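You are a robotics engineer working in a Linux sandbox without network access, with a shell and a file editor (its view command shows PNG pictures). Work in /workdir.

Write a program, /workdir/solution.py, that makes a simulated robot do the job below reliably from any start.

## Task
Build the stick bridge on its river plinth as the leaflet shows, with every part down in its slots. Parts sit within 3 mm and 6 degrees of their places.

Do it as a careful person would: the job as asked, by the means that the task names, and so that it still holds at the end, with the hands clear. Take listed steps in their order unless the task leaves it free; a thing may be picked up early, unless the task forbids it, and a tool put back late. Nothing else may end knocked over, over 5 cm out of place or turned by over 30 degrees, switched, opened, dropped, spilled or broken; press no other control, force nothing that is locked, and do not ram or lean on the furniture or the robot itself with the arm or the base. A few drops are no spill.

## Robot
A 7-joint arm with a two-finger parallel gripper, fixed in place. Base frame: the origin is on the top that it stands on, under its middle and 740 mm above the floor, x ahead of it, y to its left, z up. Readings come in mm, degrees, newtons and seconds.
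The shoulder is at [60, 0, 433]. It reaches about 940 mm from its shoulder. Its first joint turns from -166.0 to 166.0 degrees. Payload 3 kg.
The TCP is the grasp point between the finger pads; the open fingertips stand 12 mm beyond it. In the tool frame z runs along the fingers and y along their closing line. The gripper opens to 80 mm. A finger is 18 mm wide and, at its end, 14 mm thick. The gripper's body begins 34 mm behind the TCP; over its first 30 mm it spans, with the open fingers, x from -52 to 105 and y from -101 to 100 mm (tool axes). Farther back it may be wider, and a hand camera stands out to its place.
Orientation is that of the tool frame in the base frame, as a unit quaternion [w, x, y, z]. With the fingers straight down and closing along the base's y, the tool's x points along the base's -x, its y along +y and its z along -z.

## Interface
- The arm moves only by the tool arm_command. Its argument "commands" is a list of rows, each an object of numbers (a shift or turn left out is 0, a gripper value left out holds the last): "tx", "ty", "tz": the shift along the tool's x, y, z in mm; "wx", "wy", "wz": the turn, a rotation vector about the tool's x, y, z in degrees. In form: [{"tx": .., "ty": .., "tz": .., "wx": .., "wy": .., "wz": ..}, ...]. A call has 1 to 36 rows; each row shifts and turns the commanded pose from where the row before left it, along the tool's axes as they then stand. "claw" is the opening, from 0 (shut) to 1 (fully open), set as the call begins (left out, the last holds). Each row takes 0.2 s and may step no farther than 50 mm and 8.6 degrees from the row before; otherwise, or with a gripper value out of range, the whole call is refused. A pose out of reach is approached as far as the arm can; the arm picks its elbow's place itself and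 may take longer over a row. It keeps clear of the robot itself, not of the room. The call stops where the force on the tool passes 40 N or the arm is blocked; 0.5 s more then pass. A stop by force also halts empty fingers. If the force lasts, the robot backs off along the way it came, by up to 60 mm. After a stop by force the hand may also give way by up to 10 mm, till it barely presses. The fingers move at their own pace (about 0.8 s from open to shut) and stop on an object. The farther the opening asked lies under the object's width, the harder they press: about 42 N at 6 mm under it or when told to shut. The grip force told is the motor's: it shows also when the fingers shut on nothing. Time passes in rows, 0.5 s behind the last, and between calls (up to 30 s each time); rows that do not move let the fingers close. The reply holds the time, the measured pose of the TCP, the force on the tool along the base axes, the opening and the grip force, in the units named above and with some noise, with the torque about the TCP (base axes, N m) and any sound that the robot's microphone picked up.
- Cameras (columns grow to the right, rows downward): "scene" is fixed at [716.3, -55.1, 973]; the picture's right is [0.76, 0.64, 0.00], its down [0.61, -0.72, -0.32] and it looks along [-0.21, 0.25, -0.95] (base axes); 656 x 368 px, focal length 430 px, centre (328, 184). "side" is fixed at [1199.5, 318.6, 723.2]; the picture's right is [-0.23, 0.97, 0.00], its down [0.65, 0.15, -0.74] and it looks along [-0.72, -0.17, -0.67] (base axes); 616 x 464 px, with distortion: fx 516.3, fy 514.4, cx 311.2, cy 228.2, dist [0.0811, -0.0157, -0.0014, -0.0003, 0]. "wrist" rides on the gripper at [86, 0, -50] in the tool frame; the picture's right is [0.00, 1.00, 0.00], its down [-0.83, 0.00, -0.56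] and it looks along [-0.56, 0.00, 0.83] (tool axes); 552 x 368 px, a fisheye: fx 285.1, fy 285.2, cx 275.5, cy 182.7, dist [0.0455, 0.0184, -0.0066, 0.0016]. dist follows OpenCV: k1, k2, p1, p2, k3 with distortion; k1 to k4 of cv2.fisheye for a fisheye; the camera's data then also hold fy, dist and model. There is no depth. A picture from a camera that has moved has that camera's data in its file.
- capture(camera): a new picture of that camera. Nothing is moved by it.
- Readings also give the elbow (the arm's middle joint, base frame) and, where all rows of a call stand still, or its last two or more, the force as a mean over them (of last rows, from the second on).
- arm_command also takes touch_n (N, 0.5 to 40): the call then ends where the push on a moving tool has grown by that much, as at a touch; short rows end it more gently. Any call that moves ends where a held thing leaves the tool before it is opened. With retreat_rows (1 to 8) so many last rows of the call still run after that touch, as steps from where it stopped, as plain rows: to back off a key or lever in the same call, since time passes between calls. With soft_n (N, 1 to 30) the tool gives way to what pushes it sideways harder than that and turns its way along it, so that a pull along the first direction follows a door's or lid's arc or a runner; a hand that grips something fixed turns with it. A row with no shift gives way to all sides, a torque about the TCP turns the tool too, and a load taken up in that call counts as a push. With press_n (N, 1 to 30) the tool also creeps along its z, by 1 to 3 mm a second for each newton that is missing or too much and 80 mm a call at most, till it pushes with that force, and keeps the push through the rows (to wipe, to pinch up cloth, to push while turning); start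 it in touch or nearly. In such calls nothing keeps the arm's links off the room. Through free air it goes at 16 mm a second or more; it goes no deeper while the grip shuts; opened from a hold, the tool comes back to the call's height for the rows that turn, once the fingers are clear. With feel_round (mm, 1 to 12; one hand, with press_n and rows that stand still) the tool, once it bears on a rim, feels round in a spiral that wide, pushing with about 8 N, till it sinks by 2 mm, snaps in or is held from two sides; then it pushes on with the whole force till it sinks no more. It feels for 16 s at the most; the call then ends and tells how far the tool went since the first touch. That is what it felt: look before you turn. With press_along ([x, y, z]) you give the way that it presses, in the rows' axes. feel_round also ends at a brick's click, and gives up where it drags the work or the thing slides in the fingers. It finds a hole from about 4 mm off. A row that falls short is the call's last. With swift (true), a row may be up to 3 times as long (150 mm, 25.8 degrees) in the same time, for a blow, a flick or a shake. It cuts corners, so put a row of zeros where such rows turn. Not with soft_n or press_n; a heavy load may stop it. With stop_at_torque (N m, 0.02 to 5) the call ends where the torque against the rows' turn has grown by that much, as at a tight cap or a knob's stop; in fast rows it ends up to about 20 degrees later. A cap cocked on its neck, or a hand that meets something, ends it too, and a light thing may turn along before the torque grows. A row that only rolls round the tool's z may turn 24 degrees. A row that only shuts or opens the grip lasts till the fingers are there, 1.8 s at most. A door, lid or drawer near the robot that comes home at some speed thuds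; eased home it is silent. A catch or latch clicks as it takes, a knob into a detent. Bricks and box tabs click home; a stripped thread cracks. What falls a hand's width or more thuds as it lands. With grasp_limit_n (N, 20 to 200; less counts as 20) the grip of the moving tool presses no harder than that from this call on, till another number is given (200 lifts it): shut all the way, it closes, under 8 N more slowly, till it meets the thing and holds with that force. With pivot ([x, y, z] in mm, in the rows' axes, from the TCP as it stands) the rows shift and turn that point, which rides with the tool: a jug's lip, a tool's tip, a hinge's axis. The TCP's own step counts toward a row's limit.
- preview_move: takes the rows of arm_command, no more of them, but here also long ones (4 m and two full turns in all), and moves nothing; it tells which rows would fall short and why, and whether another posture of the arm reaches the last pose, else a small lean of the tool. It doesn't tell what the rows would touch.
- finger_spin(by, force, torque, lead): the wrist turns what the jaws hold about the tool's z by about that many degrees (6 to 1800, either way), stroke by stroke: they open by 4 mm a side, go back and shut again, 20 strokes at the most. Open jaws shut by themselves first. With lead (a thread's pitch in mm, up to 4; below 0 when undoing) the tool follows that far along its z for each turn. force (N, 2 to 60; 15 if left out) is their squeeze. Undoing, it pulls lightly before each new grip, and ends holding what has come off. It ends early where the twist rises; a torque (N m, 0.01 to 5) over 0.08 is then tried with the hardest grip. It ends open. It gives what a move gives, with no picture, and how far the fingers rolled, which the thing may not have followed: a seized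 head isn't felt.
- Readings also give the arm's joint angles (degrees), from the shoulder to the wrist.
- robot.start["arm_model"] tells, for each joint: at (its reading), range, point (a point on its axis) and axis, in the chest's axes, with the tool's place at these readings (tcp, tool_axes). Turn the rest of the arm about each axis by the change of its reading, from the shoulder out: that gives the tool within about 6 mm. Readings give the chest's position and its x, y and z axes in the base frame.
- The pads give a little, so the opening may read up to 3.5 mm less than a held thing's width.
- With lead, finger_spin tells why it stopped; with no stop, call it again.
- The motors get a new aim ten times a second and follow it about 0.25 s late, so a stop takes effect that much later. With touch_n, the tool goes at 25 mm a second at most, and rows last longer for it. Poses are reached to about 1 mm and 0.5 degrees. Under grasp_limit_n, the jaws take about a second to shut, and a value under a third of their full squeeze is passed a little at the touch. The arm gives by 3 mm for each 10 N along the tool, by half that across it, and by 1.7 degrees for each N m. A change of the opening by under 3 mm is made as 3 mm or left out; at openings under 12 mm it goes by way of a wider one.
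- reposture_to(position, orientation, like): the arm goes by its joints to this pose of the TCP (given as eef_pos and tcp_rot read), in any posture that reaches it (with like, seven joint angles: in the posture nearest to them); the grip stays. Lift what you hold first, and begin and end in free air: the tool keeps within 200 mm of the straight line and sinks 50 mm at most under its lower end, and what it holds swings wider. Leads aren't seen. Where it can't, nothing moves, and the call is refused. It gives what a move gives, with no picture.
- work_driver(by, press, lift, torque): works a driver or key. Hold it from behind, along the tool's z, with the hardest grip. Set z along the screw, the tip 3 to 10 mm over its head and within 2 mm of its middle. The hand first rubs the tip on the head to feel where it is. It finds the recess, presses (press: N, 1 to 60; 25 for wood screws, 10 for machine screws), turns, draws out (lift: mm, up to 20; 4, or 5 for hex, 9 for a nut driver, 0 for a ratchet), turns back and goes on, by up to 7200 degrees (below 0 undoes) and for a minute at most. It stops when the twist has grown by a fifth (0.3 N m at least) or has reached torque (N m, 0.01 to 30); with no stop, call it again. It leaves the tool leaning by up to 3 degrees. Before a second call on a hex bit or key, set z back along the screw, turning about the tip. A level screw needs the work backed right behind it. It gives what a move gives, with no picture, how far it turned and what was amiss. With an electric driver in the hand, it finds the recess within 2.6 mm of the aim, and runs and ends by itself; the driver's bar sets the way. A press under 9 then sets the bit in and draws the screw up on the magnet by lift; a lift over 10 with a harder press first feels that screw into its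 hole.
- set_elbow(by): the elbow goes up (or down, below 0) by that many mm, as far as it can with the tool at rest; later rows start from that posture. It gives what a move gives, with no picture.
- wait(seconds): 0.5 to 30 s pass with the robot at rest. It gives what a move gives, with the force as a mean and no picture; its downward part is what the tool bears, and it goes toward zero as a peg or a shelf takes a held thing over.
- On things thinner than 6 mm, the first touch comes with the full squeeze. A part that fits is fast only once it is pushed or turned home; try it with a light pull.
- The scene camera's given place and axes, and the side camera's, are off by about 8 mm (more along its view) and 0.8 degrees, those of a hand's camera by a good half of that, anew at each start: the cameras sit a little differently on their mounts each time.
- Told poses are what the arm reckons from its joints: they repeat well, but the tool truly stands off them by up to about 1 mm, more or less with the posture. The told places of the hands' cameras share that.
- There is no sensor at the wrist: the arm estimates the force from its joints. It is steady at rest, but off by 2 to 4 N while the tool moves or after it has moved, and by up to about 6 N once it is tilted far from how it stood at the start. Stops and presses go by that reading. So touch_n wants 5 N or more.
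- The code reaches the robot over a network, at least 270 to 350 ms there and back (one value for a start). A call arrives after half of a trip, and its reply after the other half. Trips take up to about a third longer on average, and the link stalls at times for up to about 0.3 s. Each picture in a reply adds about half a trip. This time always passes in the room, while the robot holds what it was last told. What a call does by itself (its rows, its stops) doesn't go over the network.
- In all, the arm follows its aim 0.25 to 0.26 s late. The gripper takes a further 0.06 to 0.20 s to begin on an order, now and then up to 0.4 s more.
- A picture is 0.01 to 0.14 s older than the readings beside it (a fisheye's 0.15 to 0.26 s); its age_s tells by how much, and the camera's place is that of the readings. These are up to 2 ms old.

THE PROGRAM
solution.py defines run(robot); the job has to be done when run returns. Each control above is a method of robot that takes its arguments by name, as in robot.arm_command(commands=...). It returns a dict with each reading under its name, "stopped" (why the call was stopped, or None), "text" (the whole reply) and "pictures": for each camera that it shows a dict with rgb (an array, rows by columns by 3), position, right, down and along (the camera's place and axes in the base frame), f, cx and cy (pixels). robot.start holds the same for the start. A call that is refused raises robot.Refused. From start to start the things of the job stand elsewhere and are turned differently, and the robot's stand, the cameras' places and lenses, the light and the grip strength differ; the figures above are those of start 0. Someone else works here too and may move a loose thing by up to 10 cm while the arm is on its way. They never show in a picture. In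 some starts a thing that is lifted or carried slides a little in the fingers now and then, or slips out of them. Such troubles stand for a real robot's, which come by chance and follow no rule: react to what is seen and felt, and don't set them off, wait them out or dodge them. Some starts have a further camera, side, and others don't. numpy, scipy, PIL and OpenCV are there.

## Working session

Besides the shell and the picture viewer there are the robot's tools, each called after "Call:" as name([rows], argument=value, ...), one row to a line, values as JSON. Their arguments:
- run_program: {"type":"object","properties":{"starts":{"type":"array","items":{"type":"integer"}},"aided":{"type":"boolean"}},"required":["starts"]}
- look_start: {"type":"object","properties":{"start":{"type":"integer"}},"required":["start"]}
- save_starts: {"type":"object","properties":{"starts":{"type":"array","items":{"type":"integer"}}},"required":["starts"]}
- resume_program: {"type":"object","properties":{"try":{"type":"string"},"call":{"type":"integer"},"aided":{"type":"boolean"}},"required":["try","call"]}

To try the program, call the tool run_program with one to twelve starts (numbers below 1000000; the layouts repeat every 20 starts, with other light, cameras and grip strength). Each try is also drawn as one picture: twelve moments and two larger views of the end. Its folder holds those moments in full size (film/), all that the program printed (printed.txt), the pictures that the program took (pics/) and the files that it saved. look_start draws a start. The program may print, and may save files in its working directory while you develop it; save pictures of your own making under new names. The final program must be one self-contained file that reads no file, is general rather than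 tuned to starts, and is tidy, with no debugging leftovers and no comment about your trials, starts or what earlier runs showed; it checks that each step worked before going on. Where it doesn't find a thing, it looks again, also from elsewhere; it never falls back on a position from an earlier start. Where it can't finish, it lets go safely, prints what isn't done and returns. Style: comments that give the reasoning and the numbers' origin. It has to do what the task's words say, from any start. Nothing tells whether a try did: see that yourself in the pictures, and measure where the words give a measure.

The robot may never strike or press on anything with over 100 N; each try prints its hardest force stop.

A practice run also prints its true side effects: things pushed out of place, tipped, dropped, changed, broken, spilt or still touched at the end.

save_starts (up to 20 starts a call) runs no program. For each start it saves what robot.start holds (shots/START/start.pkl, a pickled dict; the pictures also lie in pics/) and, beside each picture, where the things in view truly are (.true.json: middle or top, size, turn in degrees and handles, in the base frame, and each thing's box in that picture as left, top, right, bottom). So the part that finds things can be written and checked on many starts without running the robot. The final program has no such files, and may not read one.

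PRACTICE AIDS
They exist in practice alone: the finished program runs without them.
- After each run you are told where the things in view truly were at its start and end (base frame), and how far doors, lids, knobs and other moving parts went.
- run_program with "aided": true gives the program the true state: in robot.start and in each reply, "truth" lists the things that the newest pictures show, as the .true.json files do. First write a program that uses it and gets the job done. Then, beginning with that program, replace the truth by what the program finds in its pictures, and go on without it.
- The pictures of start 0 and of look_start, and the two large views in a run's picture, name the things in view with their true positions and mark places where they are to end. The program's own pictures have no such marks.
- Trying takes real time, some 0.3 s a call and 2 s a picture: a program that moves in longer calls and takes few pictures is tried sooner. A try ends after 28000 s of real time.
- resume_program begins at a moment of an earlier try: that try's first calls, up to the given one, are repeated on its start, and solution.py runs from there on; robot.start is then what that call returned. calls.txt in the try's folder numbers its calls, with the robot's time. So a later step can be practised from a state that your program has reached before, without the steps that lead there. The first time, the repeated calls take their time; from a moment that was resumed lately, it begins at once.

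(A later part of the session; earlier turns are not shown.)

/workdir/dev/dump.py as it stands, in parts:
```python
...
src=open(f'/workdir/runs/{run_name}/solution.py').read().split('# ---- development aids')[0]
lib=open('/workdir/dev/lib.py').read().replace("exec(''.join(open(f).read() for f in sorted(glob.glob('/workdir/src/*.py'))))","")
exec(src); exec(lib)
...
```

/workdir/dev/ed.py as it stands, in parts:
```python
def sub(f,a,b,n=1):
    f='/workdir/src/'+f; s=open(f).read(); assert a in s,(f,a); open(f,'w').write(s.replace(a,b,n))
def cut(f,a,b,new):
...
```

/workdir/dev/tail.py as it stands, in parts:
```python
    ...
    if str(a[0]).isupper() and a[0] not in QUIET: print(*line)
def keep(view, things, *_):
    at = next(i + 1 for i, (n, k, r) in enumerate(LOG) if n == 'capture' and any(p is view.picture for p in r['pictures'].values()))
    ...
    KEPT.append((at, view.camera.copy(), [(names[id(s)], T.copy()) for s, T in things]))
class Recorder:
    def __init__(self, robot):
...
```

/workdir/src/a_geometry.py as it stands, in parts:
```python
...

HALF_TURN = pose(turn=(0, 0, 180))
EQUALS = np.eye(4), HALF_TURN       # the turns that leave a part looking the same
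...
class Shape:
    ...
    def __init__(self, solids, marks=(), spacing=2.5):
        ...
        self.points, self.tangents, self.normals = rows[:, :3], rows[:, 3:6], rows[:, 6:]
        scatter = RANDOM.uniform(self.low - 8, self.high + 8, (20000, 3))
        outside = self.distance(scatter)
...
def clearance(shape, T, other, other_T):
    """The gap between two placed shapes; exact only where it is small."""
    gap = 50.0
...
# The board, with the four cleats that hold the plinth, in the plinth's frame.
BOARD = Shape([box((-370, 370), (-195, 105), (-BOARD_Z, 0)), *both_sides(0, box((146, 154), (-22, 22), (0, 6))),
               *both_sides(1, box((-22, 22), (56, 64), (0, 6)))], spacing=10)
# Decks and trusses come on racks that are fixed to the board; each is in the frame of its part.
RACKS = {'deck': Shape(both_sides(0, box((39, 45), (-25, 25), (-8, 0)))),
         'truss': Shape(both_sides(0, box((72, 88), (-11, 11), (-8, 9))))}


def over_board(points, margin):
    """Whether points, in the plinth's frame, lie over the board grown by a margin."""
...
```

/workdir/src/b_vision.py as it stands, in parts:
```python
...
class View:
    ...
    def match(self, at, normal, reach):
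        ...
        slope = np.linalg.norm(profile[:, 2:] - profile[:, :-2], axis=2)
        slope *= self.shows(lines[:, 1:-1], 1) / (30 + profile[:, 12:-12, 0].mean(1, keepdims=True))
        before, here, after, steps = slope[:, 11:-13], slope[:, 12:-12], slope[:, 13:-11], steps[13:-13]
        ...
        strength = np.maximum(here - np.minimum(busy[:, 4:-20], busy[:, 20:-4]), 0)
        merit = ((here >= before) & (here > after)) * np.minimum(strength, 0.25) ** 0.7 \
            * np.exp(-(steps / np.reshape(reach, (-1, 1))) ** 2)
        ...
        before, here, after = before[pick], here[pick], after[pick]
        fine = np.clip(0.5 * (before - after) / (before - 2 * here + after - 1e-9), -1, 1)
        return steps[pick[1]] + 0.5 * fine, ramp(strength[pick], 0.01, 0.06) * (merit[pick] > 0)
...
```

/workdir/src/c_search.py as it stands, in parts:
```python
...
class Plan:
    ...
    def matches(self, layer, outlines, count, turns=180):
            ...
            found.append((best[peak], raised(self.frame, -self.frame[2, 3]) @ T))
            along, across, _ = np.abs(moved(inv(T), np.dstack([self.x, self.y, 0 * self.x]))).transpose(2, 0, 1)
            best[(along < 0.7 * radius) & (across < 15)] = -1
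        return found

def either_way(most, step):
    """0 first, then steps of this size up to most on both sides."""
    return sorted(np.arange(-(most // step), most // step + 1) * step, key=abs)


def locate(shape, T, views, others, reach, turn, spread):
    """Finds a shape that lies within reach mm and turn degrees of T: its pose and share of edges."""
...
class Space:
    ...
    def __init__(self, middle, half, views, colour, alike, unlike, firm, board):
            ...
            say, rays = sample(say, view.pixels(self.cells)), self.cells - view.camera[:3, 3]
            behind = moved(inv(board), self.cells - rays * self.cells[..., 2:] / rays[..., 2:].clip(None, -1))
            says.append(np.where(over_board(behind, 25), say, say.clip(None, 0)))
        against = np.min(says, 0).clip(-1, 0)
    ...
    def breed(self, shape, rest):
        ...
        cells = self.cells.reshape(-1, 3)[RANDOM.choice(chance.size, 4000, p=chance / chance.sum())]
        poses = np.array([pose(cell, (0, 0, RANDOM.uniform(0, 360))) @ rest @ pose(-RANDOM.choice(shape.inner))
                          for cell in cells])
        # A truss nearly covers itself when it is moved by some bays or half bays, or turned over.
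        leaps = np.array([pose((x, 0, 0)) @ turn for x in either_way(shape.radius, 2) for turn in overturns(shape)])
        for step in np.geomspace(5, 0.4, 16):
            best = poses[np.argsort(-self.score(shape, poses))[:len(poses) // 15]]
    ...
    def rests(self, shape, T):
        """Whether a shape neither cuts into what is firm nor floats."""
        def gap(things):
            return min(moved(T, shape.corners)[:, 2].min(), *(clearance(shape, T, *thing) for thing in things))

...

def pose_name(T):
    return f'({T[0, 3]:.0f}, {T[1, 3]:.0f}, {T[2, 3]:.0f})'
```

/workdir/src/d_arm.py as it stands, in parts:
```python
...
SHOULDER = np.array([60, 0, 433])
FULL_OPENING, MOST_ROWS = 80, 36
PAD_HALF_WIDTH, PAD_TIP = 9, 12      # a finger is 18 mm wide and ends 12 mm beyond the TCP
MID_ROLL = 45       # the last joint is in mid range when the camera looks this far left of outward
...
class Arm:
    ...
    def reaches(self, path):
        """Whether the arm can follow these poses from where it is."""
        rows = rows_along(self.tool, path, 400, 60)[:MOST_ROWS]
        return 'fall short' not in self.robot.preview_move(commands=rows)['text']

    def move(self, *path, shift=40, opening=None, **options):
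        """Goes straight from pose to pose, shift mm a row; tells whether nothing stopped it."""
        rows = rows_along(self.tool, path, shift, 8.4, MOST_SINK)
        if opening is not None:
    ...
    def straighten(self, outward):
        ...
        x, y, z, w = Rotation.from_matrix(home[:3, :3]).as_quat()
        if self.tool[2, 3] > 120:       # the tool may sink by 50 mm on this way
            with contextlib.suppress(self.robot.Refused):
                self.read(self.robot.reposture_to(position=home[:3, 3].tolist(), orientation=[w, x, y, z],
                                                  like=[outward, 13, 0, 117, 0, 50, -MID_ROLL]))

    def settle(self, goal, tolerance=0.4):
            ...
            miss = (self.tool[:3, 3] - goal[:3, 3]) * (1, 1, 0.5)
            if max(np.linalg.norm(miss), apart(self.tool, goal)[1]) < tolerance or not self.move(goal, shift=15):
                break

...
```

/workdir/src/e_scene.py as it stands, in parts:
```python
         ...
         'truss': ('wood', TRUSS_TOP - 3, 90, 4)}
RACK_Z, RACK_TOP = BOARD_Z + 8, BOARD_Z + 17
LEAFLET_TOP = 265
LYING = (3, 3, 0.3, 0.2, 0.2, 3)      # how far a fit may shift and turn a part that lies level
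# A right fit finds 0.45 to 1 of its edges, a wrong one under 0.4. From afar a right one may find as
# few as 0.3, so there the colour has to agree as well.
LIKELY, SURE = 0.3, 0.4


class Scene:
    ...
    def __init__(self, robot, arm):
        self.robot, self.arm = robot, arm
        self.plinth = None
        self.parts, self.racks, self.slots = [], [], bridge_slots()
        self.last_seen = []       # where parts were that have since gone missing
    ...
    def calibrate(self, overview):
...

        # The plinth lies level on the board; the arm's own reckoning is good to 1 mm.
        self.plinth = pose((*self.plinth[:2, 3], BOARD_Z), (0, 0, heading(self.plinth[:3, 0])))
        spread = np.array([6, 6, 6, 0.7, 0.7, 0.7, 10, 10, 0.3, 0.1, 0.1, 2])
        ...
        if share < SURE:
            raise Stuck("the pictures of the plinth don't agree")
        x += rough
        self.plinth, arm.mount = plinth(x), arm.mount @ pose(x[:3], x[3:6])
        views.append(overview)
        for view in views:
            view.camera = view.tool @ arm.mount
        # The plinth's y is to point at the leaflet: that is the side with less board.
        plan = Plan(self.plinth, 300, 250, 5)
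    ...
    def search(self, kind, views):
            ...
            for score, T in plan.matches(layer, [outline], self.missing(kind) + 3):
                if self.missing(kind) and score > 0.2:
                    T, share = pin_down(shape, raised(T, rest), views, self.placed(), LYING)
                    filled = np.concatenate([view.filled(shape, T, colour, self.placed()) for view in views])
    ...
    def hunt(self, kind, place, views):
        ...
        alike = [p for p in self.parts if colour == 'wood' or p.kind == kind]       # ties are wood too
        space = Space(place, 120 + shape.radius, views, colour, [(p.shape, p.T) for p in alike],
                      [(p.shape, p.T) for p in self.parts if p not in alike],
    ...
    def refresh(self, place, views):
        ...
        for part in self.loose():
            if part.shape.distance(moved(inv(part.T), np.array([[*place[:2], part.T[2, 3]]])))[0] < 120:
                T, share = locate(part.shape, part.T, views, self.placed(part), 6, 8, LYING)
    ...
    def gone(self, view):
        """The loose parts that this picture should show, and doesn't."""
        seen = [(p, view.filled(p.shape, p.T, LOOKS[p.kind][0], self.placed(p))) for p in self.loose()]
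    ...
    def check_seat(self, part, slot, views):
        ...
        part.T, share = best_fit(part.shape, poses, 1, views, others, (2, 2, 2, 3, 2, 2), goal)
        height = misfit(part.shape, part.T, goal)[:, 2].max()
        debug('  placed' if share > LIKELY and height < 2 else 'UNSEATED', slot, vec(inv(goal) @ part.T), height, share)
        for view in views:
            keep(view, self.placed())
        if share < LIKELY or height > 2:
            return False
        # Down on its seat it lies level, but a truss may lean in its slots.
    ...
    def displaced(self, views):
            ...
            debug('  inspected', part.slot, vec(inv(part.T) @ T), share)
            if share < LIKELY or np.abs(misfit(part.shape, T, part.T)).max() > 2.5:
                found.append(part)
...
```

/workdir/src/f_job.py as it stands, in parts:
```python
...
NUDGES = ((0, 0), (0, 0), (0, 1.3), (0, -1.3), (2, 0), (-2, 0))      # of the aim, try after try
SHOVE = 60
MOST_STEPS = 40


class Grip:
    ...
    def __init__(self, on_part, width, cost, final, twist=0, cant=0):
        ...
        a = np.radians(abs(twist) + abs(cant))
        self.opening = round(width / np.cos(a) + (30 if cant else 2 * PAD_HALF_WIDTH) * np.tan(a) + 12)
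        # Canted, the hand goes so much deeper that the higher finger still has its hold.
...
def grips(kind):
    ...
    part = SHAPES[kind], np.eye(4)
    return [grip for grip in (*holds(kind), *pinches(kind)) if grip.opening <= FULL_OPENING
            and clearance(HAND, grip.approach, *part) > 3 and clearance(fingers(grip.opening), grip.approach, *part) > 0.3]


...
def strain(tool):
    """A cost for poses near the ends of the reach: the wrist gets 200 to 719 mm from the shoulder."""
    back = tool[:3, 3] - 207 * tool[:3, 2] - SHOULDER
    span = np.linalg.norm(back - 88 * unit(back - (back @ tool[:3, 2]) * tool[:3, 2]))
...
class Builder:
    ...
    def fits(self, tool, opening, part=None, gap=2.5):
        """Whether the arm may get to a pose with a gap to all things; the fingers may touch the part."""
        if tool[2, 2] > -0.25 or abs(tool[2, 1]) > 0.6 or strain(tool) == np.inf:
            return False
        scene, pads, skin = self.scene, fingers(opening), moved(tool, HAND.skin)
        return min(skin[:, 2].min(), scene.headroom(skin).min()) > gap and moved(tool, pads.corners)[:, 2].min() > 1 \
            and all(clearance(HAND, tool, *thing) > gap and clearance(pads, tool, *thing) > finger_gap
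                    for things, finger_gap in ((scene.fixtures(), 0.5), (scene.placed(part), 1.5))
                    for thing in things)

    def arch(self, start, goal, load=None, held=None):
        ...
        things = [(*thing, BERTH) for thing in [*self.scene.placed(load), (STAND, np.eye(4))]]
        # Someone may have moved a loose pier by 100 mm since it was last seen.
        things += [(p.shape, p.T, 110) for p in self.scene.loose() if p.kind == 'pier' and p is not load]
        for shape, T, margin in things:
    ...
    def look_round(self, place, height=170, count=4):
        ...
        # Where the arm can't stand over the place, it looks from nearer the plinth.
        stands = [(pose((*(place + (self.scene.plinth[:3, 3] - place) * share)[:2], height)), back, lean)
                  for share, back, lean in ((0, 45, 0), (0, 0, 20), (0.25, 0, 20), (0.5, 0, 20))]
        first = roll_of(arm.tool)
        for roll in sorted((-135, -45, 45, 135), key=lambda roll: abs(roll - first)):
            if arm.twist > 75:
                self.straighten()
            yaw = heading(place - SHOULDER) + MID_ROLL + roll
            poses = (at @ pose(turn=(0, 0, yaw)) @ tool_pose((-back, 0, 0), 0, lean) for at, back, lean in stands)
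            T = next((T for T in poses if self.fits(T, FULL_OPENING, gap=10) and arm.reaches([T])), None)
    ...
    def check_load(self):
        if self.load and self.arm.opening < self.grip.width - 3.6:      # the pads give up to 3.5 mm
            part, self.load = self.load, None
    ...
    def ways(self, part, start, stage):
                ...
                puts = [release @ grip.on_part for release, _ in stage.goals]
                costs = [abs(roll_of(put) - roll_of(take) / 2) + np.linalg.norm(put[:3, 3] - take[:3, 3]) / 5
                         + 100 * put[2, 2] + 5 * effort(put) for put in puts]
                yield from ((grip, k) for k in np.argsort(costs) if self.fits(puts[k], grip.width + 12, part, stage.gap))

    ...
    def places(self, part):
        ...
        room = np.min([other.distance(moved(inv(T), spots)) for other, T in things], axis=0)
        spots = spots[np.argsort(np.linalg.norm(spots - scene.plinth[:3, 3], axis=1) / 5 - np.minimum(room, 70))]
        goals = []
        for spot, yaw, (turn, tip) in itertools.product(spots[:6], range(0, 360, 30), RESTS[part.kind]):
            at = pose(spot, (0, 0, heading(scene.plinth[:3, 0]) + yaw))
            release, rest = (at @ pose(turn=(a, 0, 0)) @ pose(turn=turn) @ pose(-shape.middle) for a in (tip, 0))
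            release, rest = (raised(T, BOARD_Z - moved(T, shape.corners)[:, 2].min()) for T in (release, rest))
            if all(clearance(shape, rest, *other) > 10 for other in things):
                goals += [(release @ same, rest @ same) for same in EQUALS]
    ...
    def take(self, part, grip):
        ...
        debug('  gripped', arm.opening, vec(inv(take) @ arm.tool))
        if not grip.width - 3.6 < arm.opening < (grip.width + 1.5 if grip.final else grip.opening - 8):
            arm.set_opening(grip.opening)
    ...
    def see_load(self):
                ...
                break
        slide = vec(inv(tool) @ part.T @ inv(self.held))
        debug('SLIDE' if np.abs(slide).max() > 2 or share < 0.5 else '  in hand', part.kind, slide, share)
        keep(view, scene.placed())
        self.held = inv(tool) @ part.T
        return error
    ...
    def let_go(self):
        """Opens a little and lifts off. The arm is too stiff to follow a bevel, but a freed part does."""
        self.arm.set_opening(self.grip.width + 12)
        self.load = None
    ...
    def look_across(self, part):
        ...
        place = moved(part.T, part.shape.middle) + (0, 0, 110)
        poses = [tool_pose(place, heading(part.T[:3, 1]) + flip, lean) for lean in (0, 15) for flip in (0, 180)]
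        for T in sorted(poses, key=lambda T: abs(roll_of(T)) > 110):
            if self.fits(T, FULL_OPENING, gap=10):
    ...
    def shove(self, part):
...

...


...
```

```bash
cd /workdir/dev && cp -r ../src ../bak/src_035 && cat > /tmp/e.py <<'EOF'
import sys; sys.path.insert(0,'/workdir/dev')
from ed import *
A,Bv,C,D,E,F='a_geometry.py','b_vision.py','c_search.py','d_arm.py','e_scene.py','f_job.py'
# --- geometry
sub(A,'''HALF_TURN = pose(''','''def pose_name(T):
    return f'({T[0, 3]:.0f}, {T[1, 3]:.0f}, {T[2, 3]:.0f})'


def either_way(most, step):
    """0 first, then steps of this size up to most on both sides."""
    return sorted(np.arange(-(most // step), most // step + 1) * step, key=abs)


HALF_TURN = pose(''')
sub(C,'''def either_way(most, step):
    """0 first, then steps of this size up to most on both sides."""
    return sorted(np.arange(-(most // step), most // step + 1) * step, key=abs)


''','')
sub(C,'''

def pose_name(T):
    return f'({T[0, 3]:.0f}, {T[1, 3]:.0f}, {T[2, 3]:.0f})'
''','')
sub(A,'''BOARD = Shape([box((-370, 370), (-195, 105), (-BOARD_Z, 0)), *both_sides(0, box((146, 154), (-22, 22), (0, 6))),
               *both_sides(1, box((-22, 22), (56, 64), (0, 6)))], spacing=10)''','''BOARD = Shape([box((-370, 370), (-195, 105), (-BOARD_Z, 0)),
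               *both_sides(0, box((146, 154), (-22, 22), (0, 6))),
               *both_sides(1, box((-22, 22), (56, 64), (0, 6)))], spacing=10)''')
sub(A,'''        scatter = RANDOM.uniform(self.low - 8''','''        # Points in the shape and 4 to 8 mm around it, for testing a picture's colours against it.
        scatter = RANDOM.uniform(self.low - 8''')
sub(A,'''    """The gap between two placed shapes; exact only where it is small."""''','''    """The gap between two placed shapes; a gap of over 20 mm is not worked out."""''')
sub(A,'''         'truss': Shape(both_sides(0, box((72, 88), (-11, 11), (-8, 9))))}
''','''         'truss': Shape(both_sides(0, box((72, 88), (-11, 11), (-8, 9))))}
RACK_Z, RACK_TOP = BOARD_Z + 8, BOARD_Z + 17      # where a part rests in a rack, and the racks' top
LEAFLET_TOP = 265                                 # it stands on the table, behind the board
''')
sub(E,'''RACK_Z, RACK_TOP = BOARD_Z + 8, BOARD_Z + 17
LEAFLET_TOP = 265
''','')
# --- vision
sub(Bv,'''        slope *= self.shows(''','''        # Slopes are shares of the brightness there; the 30 keeps the grain of dark places small.
        slope *= self.shows(''')
sub(Bv,'''        merit = ((here >= before)''','''        # The nearest strong peak wins. Noise makes slopes of 0.01, and 0.06 is a plain edge.
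        merit = ((here >= before)''')
sub(Bv,'''        fine = np.clip(0.5 * (before - after) / (before - 2 * here + after - 1e-9), -1, 1)''','''        fine = np.clip(0.5 * (before - after) / (before - 2 * here + after - 1e-9), -1, 1)   # a parabola''')
# --- search
sub(C,'''            along, across, _ = np.abs(moved(inv(T), np.dstack([self.x, self.y, 0 * self.x]))).transpose(2, 0, 1)
            best[(along < 0.7 * radius) & (across < 15)] = -1''','''            off = np.abs(moved(inv(T), np.dstack([self.x, self.y, 0 * self.x])))
            best[(off[..., 0] < 0.7 * radius) & (off[..., 1] < 15)] = -1      # the same thing again''')
sub(C,'''            behind = moved(inv(board), self.cells - rays * self.cells[..., 2:] / rays[..., 2:].clip(None, -1))
            says.append(np.where(over_board(behind, 25), say, say.clip(None, 0)))''','''            behind = self.cells - rays * self.cells[..., 2:] / rays[..., 2:].clip(None, -1)
            says.append(np.where(over_board(moved(inv(board), behind), 25), say, say.clip(None, 0)))''')
sub(C,'''        poses = np.array([pose(cell, (0, 0, RANDOM.uniform(0, 360))) @ rest @ pose(-RANDOM.choice(shape.inner))
                          for cell in cells])''','''        poses = np.array([pose(cell, (0, 0, RANDOM.uniform(0, 360))) @ rest
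                          @ pose(-RANDOM.choice(shape.inner)) for cell in cells])''')
sub(C,'''        leaps = np.array([pose((x, 0, 0)) @ turn for x in either_way(shape.radius, 2) for turn in overturns(shape)])''',
'''        leaps = np.array([pose((x, 0, 0)) @ turn
                          for x in either_way(shape.radius, 2) for turn in overturns(shape)])''')
sub(C,'''            return min(moved(T, shape.corners)[:, 2].min(), *(clearance(shape, T, *thing) for thing in things))''',
'''            over_table = moved(T, shape.corners)[:, 2].min()
            return min(over_table, *(clearance(shape, T, *thing) for thing in things))''')
sub(C,'''        """Whether a shape neither cuts into what is firm nor floats."""''','''        """Whether a shape neither cuts into what is firm nor floats, by more than a rough fit's error."""''')
# --- arm
sub(D,'''            if max(np.linalg.norm(miss), apart(self.tool, goal)[1]) < tolerance or not self.move(goal, shift=15):
                break''','''            there = max(np.linalg.norm(miss), apart(self.tool, goal)[1]) < tolerance
            if there or not self.move(goal, shift=15):
                break''')
sub(D,'''        rows = rows_along(self.tool, path, 400, 60)[:MOST_ROWS]
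        return 'fall short' not in self.robot.preview_move(commands=rows)['text']''','''        rows = rows_along(self.tool, path, 400, 60)[:MOST_ROWS]
        try:
            return 'fall short' not in self.robot.preview_move(commands=rows)['text']
        except self.robot.Refused:      # it is too long a way
            return False''')
sub(D,'''        rows = rows_along(self.tool, path, shift, 8.4, MOST_SINK)''','''        rows = rows_along(self.tool, path, shift, MOST_TURN, MOST_SINK)''')
sub(D,'''FULL_OPENING, MOST_ROWS = 80, 36
''','''FULL_OPENING, MOST_ROWS, MOST_TURN = 80, 36, 8.4      # a row may turn by 8.6 degrees
''')
sub(D,'''        if self.tool[2, 3] > 120:       # the tool may sink by 50 mm on this way
            with contextlib.suppress(self.robot.Refused):
                self.read(self.robot.reposture_to(position=home[:3, 3].tolist(), orientation=[w, x, y, z],
                                                  like=[outward, 13, 0, 117, 0, 50, -MID_ROLL]))''','''        joints = [outward, 13, 0, 117, 0, 50, -MID_ROLL]      # the arm in one upright plane, at that pose
        if self.tool[2, 3] > 120:       # the tool may sink by 50 mm on this way
            with contextlib.suppress(self.robot.Refused):
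                self.read(self.robot.reposture_to(position=home[:3, 3].tolist(),
                                                  orientation=[w, x, y, z], like=joints))''')
# --- scene
sub(E,'''        self.plinth = None
        self.parts''','''        self.plinth, self.calibrated = None, False
        self.parts''')
sub(E,'''            raise Stuck("the pictures of the plinth don't agree")
        x += rough
        self.plinth, arm.mount = plinth(x), arm.mount @ pose(x[:3], x[3:6])''','''            raise Retry("the pictures of the plinth don't agree")
        x += rough
        self.plinth, arm.mount, self.calibrated = plinth(x), arm.mount @ pose(x[:3], x[3:6]), True''')
sub(E,'''        # The plinth lies level on the board; the arm's own reckoning is good to 1 mm.
''','''        # The unknowns are the mount's error, as large as the camera's data allow, and the plinth's pose:
        # it lies level on the board.
''')
sub(E,'''        for view in views:
            keep(view, [*self.placed(), (shape, T)])
''','''        keep(views, [*self.placed(), (shape, T)])
''')
sub(E,'''        height = misfit(part.shape, part.T, goal)[:, 2].max()
        debug('  placed' if share > LIKELY and height < 2 else 'UNSEATED', slot, vec(inv(goal) @ part.T), height, share)
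        for view in views:
            keep(view, self.placed())
        if share < LIKELY or height > 2:
            return False''','''        height, (shift, turn) = misfit(part.shape, part.T, goal)[:, 2].max(), apart(part.T, goal)
        debug('  placed' if share > LIKELY and height < 2 else 'UNSEATED', slot, vec(inv(goal) @ part.T), height, share)
        keep(views, self.placed())
        if share < LIKELY or max(height, shift) > MOST_SHIFT or turn > MOST_SKEW:
            return False''')
sub(E,'''np.abs(misfit(part.shape, T, part.T)).max() > 2.5:''','''np.abs(misfit(part.shape, T, part.T)).max() > MOST_SHIFT:''')
sub(E,'''LIKELY, SURE = 0.3, 0.4
''','''LIKELY, SURE = 0.3, 0.4
MOST_SHIFT, MOST_SKEW = 2.5, 5        # the task allows 3 mm and 6 degrees; the rest is for the fit's error
''')
sub(E,'''                if self.missing(kind) and score > 0.2:
''','''                if self.missing(kind) and score > 0.2:      # a stencil is only a hint; the fit decides
''')
sub(E,'''        space = Space(place, 120 + shape.radius, views''','''        space = Space(place, STRAY + shape.radius, views''')
sub(E,'''            if part.shape.distance(moved(inv(part.T), np.array([[*place[:2], part.T[2, 3]]])))[0] < 120:''','''            if part.shape.distance(moved(inv(part.T), np.array([[*place[:2], part.T[2, 3]]])))[0] < STRAY:''')
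sub(E,'''LYING = (3, 3, 0.3''','''STRAY = 120       # a part is sought this far from where it was: someone may move it by 100 mm
LYING = (3, 3, 0.3''')
sub(E,'''        """The loose parts that this picture should show, and doesn't."""''','''        """The loose parts that this picture should show, by over 40 of their 150 points, and doesn't."""''')
# --- job
sub(F,'''    return [grip for grip in (*holds(kind), *pinches(kind)) if grip.opening <= FULL_OPENING
            and clearance(HAND, grip.approach, *part) > 3 and clearance(fingers(grip.opening), grip.approach, *part) > 0.3]''','''    return [grip for grip in (*holds(kind), *pinches(kind))
            if grip.opening <= FULL_OPENING and clearance(HAND, grip.approach, *part) > 3
            and clearance(fingers(grip.opening), grip.approach, *part) > MODEL_ERROR]''')
sub(F,'''        if tool[2, 2] > -0.25 or abs(tool[2, 1]) > 0.6 or strain(tool) == np.inf:
            return False
        scene, pads, skin = self.scene, fingers(opening), moved(tool, HAND.skin)
        return min(skin[:, 2].min(), scene.headroom(skin).min()) > gap and moved(tool, pads.corners)[:, 2].min() > 1 \\
            and all(clearance(HAND, tool, *thing) > gap and clearance(pads, tool, *thing) > finger_gap
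                    for things, finger_gap in ((scene.fixtures(), 0.5), (scene.placed(part), 1.5))
                    for thing in things)''','''        # Tilted by over 75 degrees, or by 37 to its side, the hand would lay the wrist on the table.
        if tool[2, 2] > -0.25 or abs(tool[2, 1]) > 0.6 or strain(tool) == np.inf:
            return False
        scene, pads, skin = self.scene, fingers(opening), moved(tool, HAND.skin)
        if min(skin[:, 2].min(), scene.headroom(skin).min()) <= gap \\
                or moved(tool, pads.corners)[:, 2].min() <= 1:
            return False
        return all(clearance(HAND, tool, *thing) > gap and clearance(pads, tool, *thing) > finger_gap
                   for things, finger_gap in ((scene.fixtures(), 0.5), (scene.placed(part), 1.5))
                   for thing in things)''')
sub(F,'''        # Someone may have moved a loose pier by 100 mm since it was last seen.
''','''        # Someone may have moved a part by 100 mm; of those that stand free, a pier is over the racks.
''')
sub(F,'''        stands = [(pose((*(place + (self.scene.plinth[:3, 3] - place) * share)[:2], height)), back, lean)
                  for share, back, lean in ((0, 45, 0), (0, 0, 20), (0.25, 0, 20), (0.5, 0, 20))]''','''        stands = [(pose((*(place + (self.scene.plinth[:3, 3] - place) * share)[:2], height)),
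                   tool_pose((-back, 0, 0), 0, lean))
                  for share, back, lean in ((0, 45, 0), (0, 0, 20), (0.25, 0, 20), (0.5, 0, 20))]''')
sub(F,'''            poses = (at @ pose(turn=(0, 0, yaw)) @ tool_pose((-back, 0, 0), 0, lean) for at, back, lean in stands)''','''            poses = (at @ pose(turn=(0, 0, yaw)) @ tool for at, tool in stands)''')
sub(F,'''            if arm.twist > 75:
''','''            if arm.twist > 75:      # past a quarter turn, the wrist rolls over
''')
sub(F,'''                costs = [abs(roll_of(put) - roll_of(take) / 2) + np.linalg.norm(put[:3, 3] - take[:3, 3]) / 5
                         + 100 * put[2, 2] + 5 * effort(put) for put in puts]
                yield from ((grip, k) for k in np.argsort(costs) if self.fits(puts[k], grip.width + 12, part, stage.gap))''','''                # Best is a goal that is near, with little turning, and with the fingers down.
                costs = [abs(roll_of(put) - roll_of(take) / 2) + np.linalg.norm(put[:3, 3] - take[:3, 3]) / 5
                         + 100 * put[2, 2] + 5 * effort(put) for put in puts]
                yield from ((grip, k) for k in np.argsort(costs)
                            if self.fits(puts[k], grip.width + SLACK, part, stage.gap))''')
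sub(F,'''        spots = spots[np.argsort(np.linalg.norm(spots - scene.plinth[:3, 3], axis=1) / 5 - np.minimum(room, 70))]
''','''        far = np.linalg.norm(spots - scene.plinth[:3, 3], axis=1)
        spots = spots[np.argsort(far / 5 - np.minimum(room, 70))]
''')
sub(F,'''            release, rest = (at @ pose(turn=(a, 0, 0)) @ pose(turn=turn) @ pose(-shape.middle) for a in (tip, 0))
            release, rest = (raised(T, BOARD_Z - moved(T, shape.corners)[:, 2].min()) for T in (release, rest))
''','''            turned = (at @ pose(turn=(a, 0, 0)) @ pose(turn=turn) @ pose(-shape.middle) for a in (tip, 0))
            release, rest = (raised(T, BOARD_Z - moved(T, shape.corners)[:, 2].min()) for T in turned)
''')
sub(F,'''        poses = [tool_pose(place, heading(part.T[:3, 1]) + flip, lean) for lean in (0, 15) for flip in (0, 180)]''','''        poses = [tool_pose(place, heading(part.T[:3, 1]) + flip, lean)
                 for lean in (0, 15) for flip in (0, 180)]''')
sub(F,'''            first = next((k for k, T in enumerate(line) if clearance(fingers(0), T, part.shape, part.T) < 0), 0)
''','''            touches = (k for k, T in enumerate(line) if clearance(fingers(0), T, part.shape, part.T) < 0)
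            first = next(touches, 0)
''')
sub(F,'''        slide = vec(inv(tool) @ part.T @ inv(self.held))
        debug('SLIDE' if np.abs(slide).max() > 2 or share < 0.5 else '  in hand', part.kind, slide, share)
        keep(view, scene.placed())
''','''        debug('SLIDE' if np.abs(slide := vec(inv(tool) @ part.T @ inv(self.held))).max() > 2 or share < 0.5 else '  in hand', part.kind, slide, share)
        keep([view], scene.placed())
''')
sub(F,'''np.tan(a) + 12)''','''np.tan(a) + SLACK)''')
sub(F,'''        self.arm.set_opening(self.grip.width + 12)''','''        self.arm.set_opening(self.grip.width + SLACK)''')
sub(F,'''SHOVE = 60
MOST_STEPS = 40
''','''SLACK = 12          # the open fingers stand 6 mm off each side of a part
GIVE = 3.6          # the pads give, so the opening may read up to 3.5 mm under a held part's width
STANDOFF = 45       # from this far over its hold the camera sees a whole part, and the fingers clear it
SHOVE = 60          # a part that is pushed this far from a wall has room for a finger and its shank
MOST_STEPS = 40     # ten parts, and three more steps for each
''')
sub(F,'''self.arm.opening < self.grip.width - 3.6:      # the pads give up to 3.5 mm''','''self.arm.opening < self.grip.width - GIVE:''')
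sub(F,'''grip.width - 3.6 < arm.opening''','''grip.width - GIVE < arm.opening''')
s=open('/workdir/src/'+F).read()
import re
s=re.sub(r'(backed\([^,()]*), 45\)',r'\1, STANDOFF)',s); open('/workdir/src/'+F,'w').write(s)
sub(F,'''    """A cost for poses near the ends of the reach: the wrist gets 200 to 719 mm from the shoulder."""
''','''    """A cost for poses near the ends of the reach.

    By the arm's model, the wrist lies 207 mm behind the TCP and 88 mm to one side, and it gets 200 to
    719 mm from the shoulder. The last joint turns by 166 degrees either way.
    """
''')
sub(F,'''        for (low, high), part in itertools.product(''','''        # Of all parts that will do, one with an easy grip goes first: that may make room round the others.
        for (low, high), part in itertools.product(''')
cut(F,'    def build(self):','def run(robot):','''    def build(self):
        """Fills the slots in their order. After a mishap it first finds all parts and checks the bridge."""
        scene, upset = self.scene, False
        for _ in range(MOST_STEPS):
            try:
                if not scene.calibrated:
                    self.find_kit(scene.calibrate(scene.find_plinth()))
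                self.put_back()
                self.find_strays()
                slot = next((slot for slot in scene.slots if not slot.part), None)
                if upset or not slot:
                    self.inspect()
                if not slot:
                    return
                upset = False
                self.work_on(slot)
            except (Retry, self.arm.robot.Refused) as why:
                debug('retry', why)
                print('Once more:', why)
                upset = True
        raise Stuck('too many steps went wrong')


''')
s=open('/workdir/src/'+F).read()
s=s[:s.index('def run(robot):')]+'''def run(robot):
    builder = Builder(robot)
    try:
        builder.build()
        print('The bridge is built: all parts are down in their slots.')
    except Exception as why:        # whatever the cause, nothing may be left hanging in the fingers
        debug('ERROR', traceback.format_exc()[-600:] * (not isinstance(why, Stuck)))
        empty = [str(slot) for slot in builder.scene.slots if not slot.part]
        print(f'Stopped: {why}. Not done:', '; '.join(empty) or 'the last check')
    builder.put_back()
    builder.arm.move(raised(builder.arm.tool, 100))
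'''
open('/workdir/src/'+F,'w').write(s)
EOF
cat ed.py; python3 /tmp/e.py; cd /workdir; python3 - <<'EOF'
s=open('/workdir/dev/tail.py').read()
a=s.index('def keep(view'); b=s.index('class Recorder')
s=s[:a]+'''def keep(views, things):
    names = {id(s): k for k, s in SHAPES.items()}
    for view in views:
        at = next(i + 1 for i, (n, k, r) in enumerate(LOG) if n == 'capture' and any(p is view.picture for p in r['pictures'].values()))
        KEPT.append((at, view.camera.copy(), [(names[id(s)], T.copy()) for s, T in things]))
'''+s[b:]
open('/workdir/dev/tail.py','w').write(s)
EOF
cat > final.sh <<'EOF'
#!/bin/bash
cd /workdir; cat src/*.py | grep -vE '^\s*(debug|keep)\(' > solution.py
python3 -c "import ast;ast.parse(open('solution.py').read())" && wc -l solution.py; awk 'length>110{print FNR": "length}' solution.py; python3 -m pyflakes solution.py 2>&1 | head; grep -nE 'debug|keep\(|vec\(' solution.py
EOF
chmod +x final.sh; ./final.sh; grep -n "STANDOFF\| 45)" src/f_job.py
```

```text
def sub(f,a,b,n=1):
    f='/workdir/src/'+f; s=open(f).read(); assert a in s,(f,a); open(f,'w').write(s.replace(a,b,n))
def cut(f,a,b,new):
    f='/workdir/src/'+f; s=open(f).read(); i=s.index(a); j=s.index(b,i); open(f,'w').write(s[:i]+new+s[j:])
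1650 solution.py
python3.13: No module named pyflakes
42:    return Rotation.from_matrix(T[:3, :3]).as_rotvec(degrees=True)
610:    jitter[:, :3, :3] = Rotation.from_rotvec(RANDOM.normal(0, step / levers, (len(poses), 3))).as_matrix()
35:STANDOFF = 45       # from this far over its hold the camera sees a whole part, and the fingers clear it
115:    return grip.cost + strain(take) + strain(backed(take, STANDOFF))
288:            fetch = [*self.arch(self.arm.tool, backed(take, STANDOFF)), backed(take, STANDOFF), take]
303:        spots = moved(scene.plinth, box(range(-300, 301, 60), np.arange(BOARD.low[1] + 25, 0, 45), (0,)))
321:        self.travel(backed(part.T @ grip.approach, STANDOFF), grip.opening)
400:        self.arm.move(backed(self.arm.tool, STANDOFF), shift=15)
476:                ways, np.arange(heights.min() + 2, heights.max() - 2, 4), range(0, 360, 45), (0, 20)):
```

```bash
cd /workdir && cat > dev/unused.py <<'EOF'
import ast,re,collections,builtins
s=open('/workdir/solution.py').read(); t=ast.parse(s)
loads=collections.Counter(n.id for n in ast.walk(t) if isinstance(n,ast.Name) and isinstance(n.ctx,ast.Load))
attrs=collections.Counter(n.attr for n in ast.walk(t) if isinstance(n,ast.Attribute) and isinstance(n.ctx,ast.Load))
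defined=set(dir(builtins))
for n in ast.walk(t):
    if isinstance(n,(ast.FunctionDef,ast.ClassDef)):
        defined.add(n.name)
        if not loads[n.name] and not attrs[n.name] and not n.name.startswith('__'): print('unused def',n.name)
    if isinstance(n,ast.Name) and isinstance(n.ctx,ast.Store): defined.add(n.id)
    if isinstance(n,ast.arg): defined.add(n.arg)
    if isinstance(n,ast.ExceptHandler): defined.add(n.name)
    if isinstance(n,ast.alias):
        defined.add(n.asname or n.name)
        if not loads[n.asname or n.name]: print('unused import',n.name)
    if isinstance(n,ast.Attribute) and isinstance(n.ctx,ast.Store) and not attrs[n.attr]: print('unused attr',n.attr)
    if isinstance(n,ast.FunctionDef):
        L={m.id for m in ast.walk(n) if isinstance(m,ast.Name) and isinstance(m.ctx,ast.Load)}
        for m in ast.walk(n):
            if isinstance(m,ast.Name) and isinstance(m.ctx,ast.Store) and m.id not in L and m.id!='_': print('unused local',n.name,m.id)
        for a in n.args.args:
            if a.arg not in L and a.arg!='self': print('unused arg',n.name,a.arg)
for n in t.body:
    if isinstance(n,ast.Assign):
        for m in ast.walk(n.targets[0]):
            if isinstance(m,ast.Name) and not loads[m.id]: print('unused const',m.id)
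print('undefined',set(loads)-defined)
EOF
python3 dev/unused.py; ./mk.sh
```

```text
unused def run
unused arg place view
undefined set()
1713 solution.py
```

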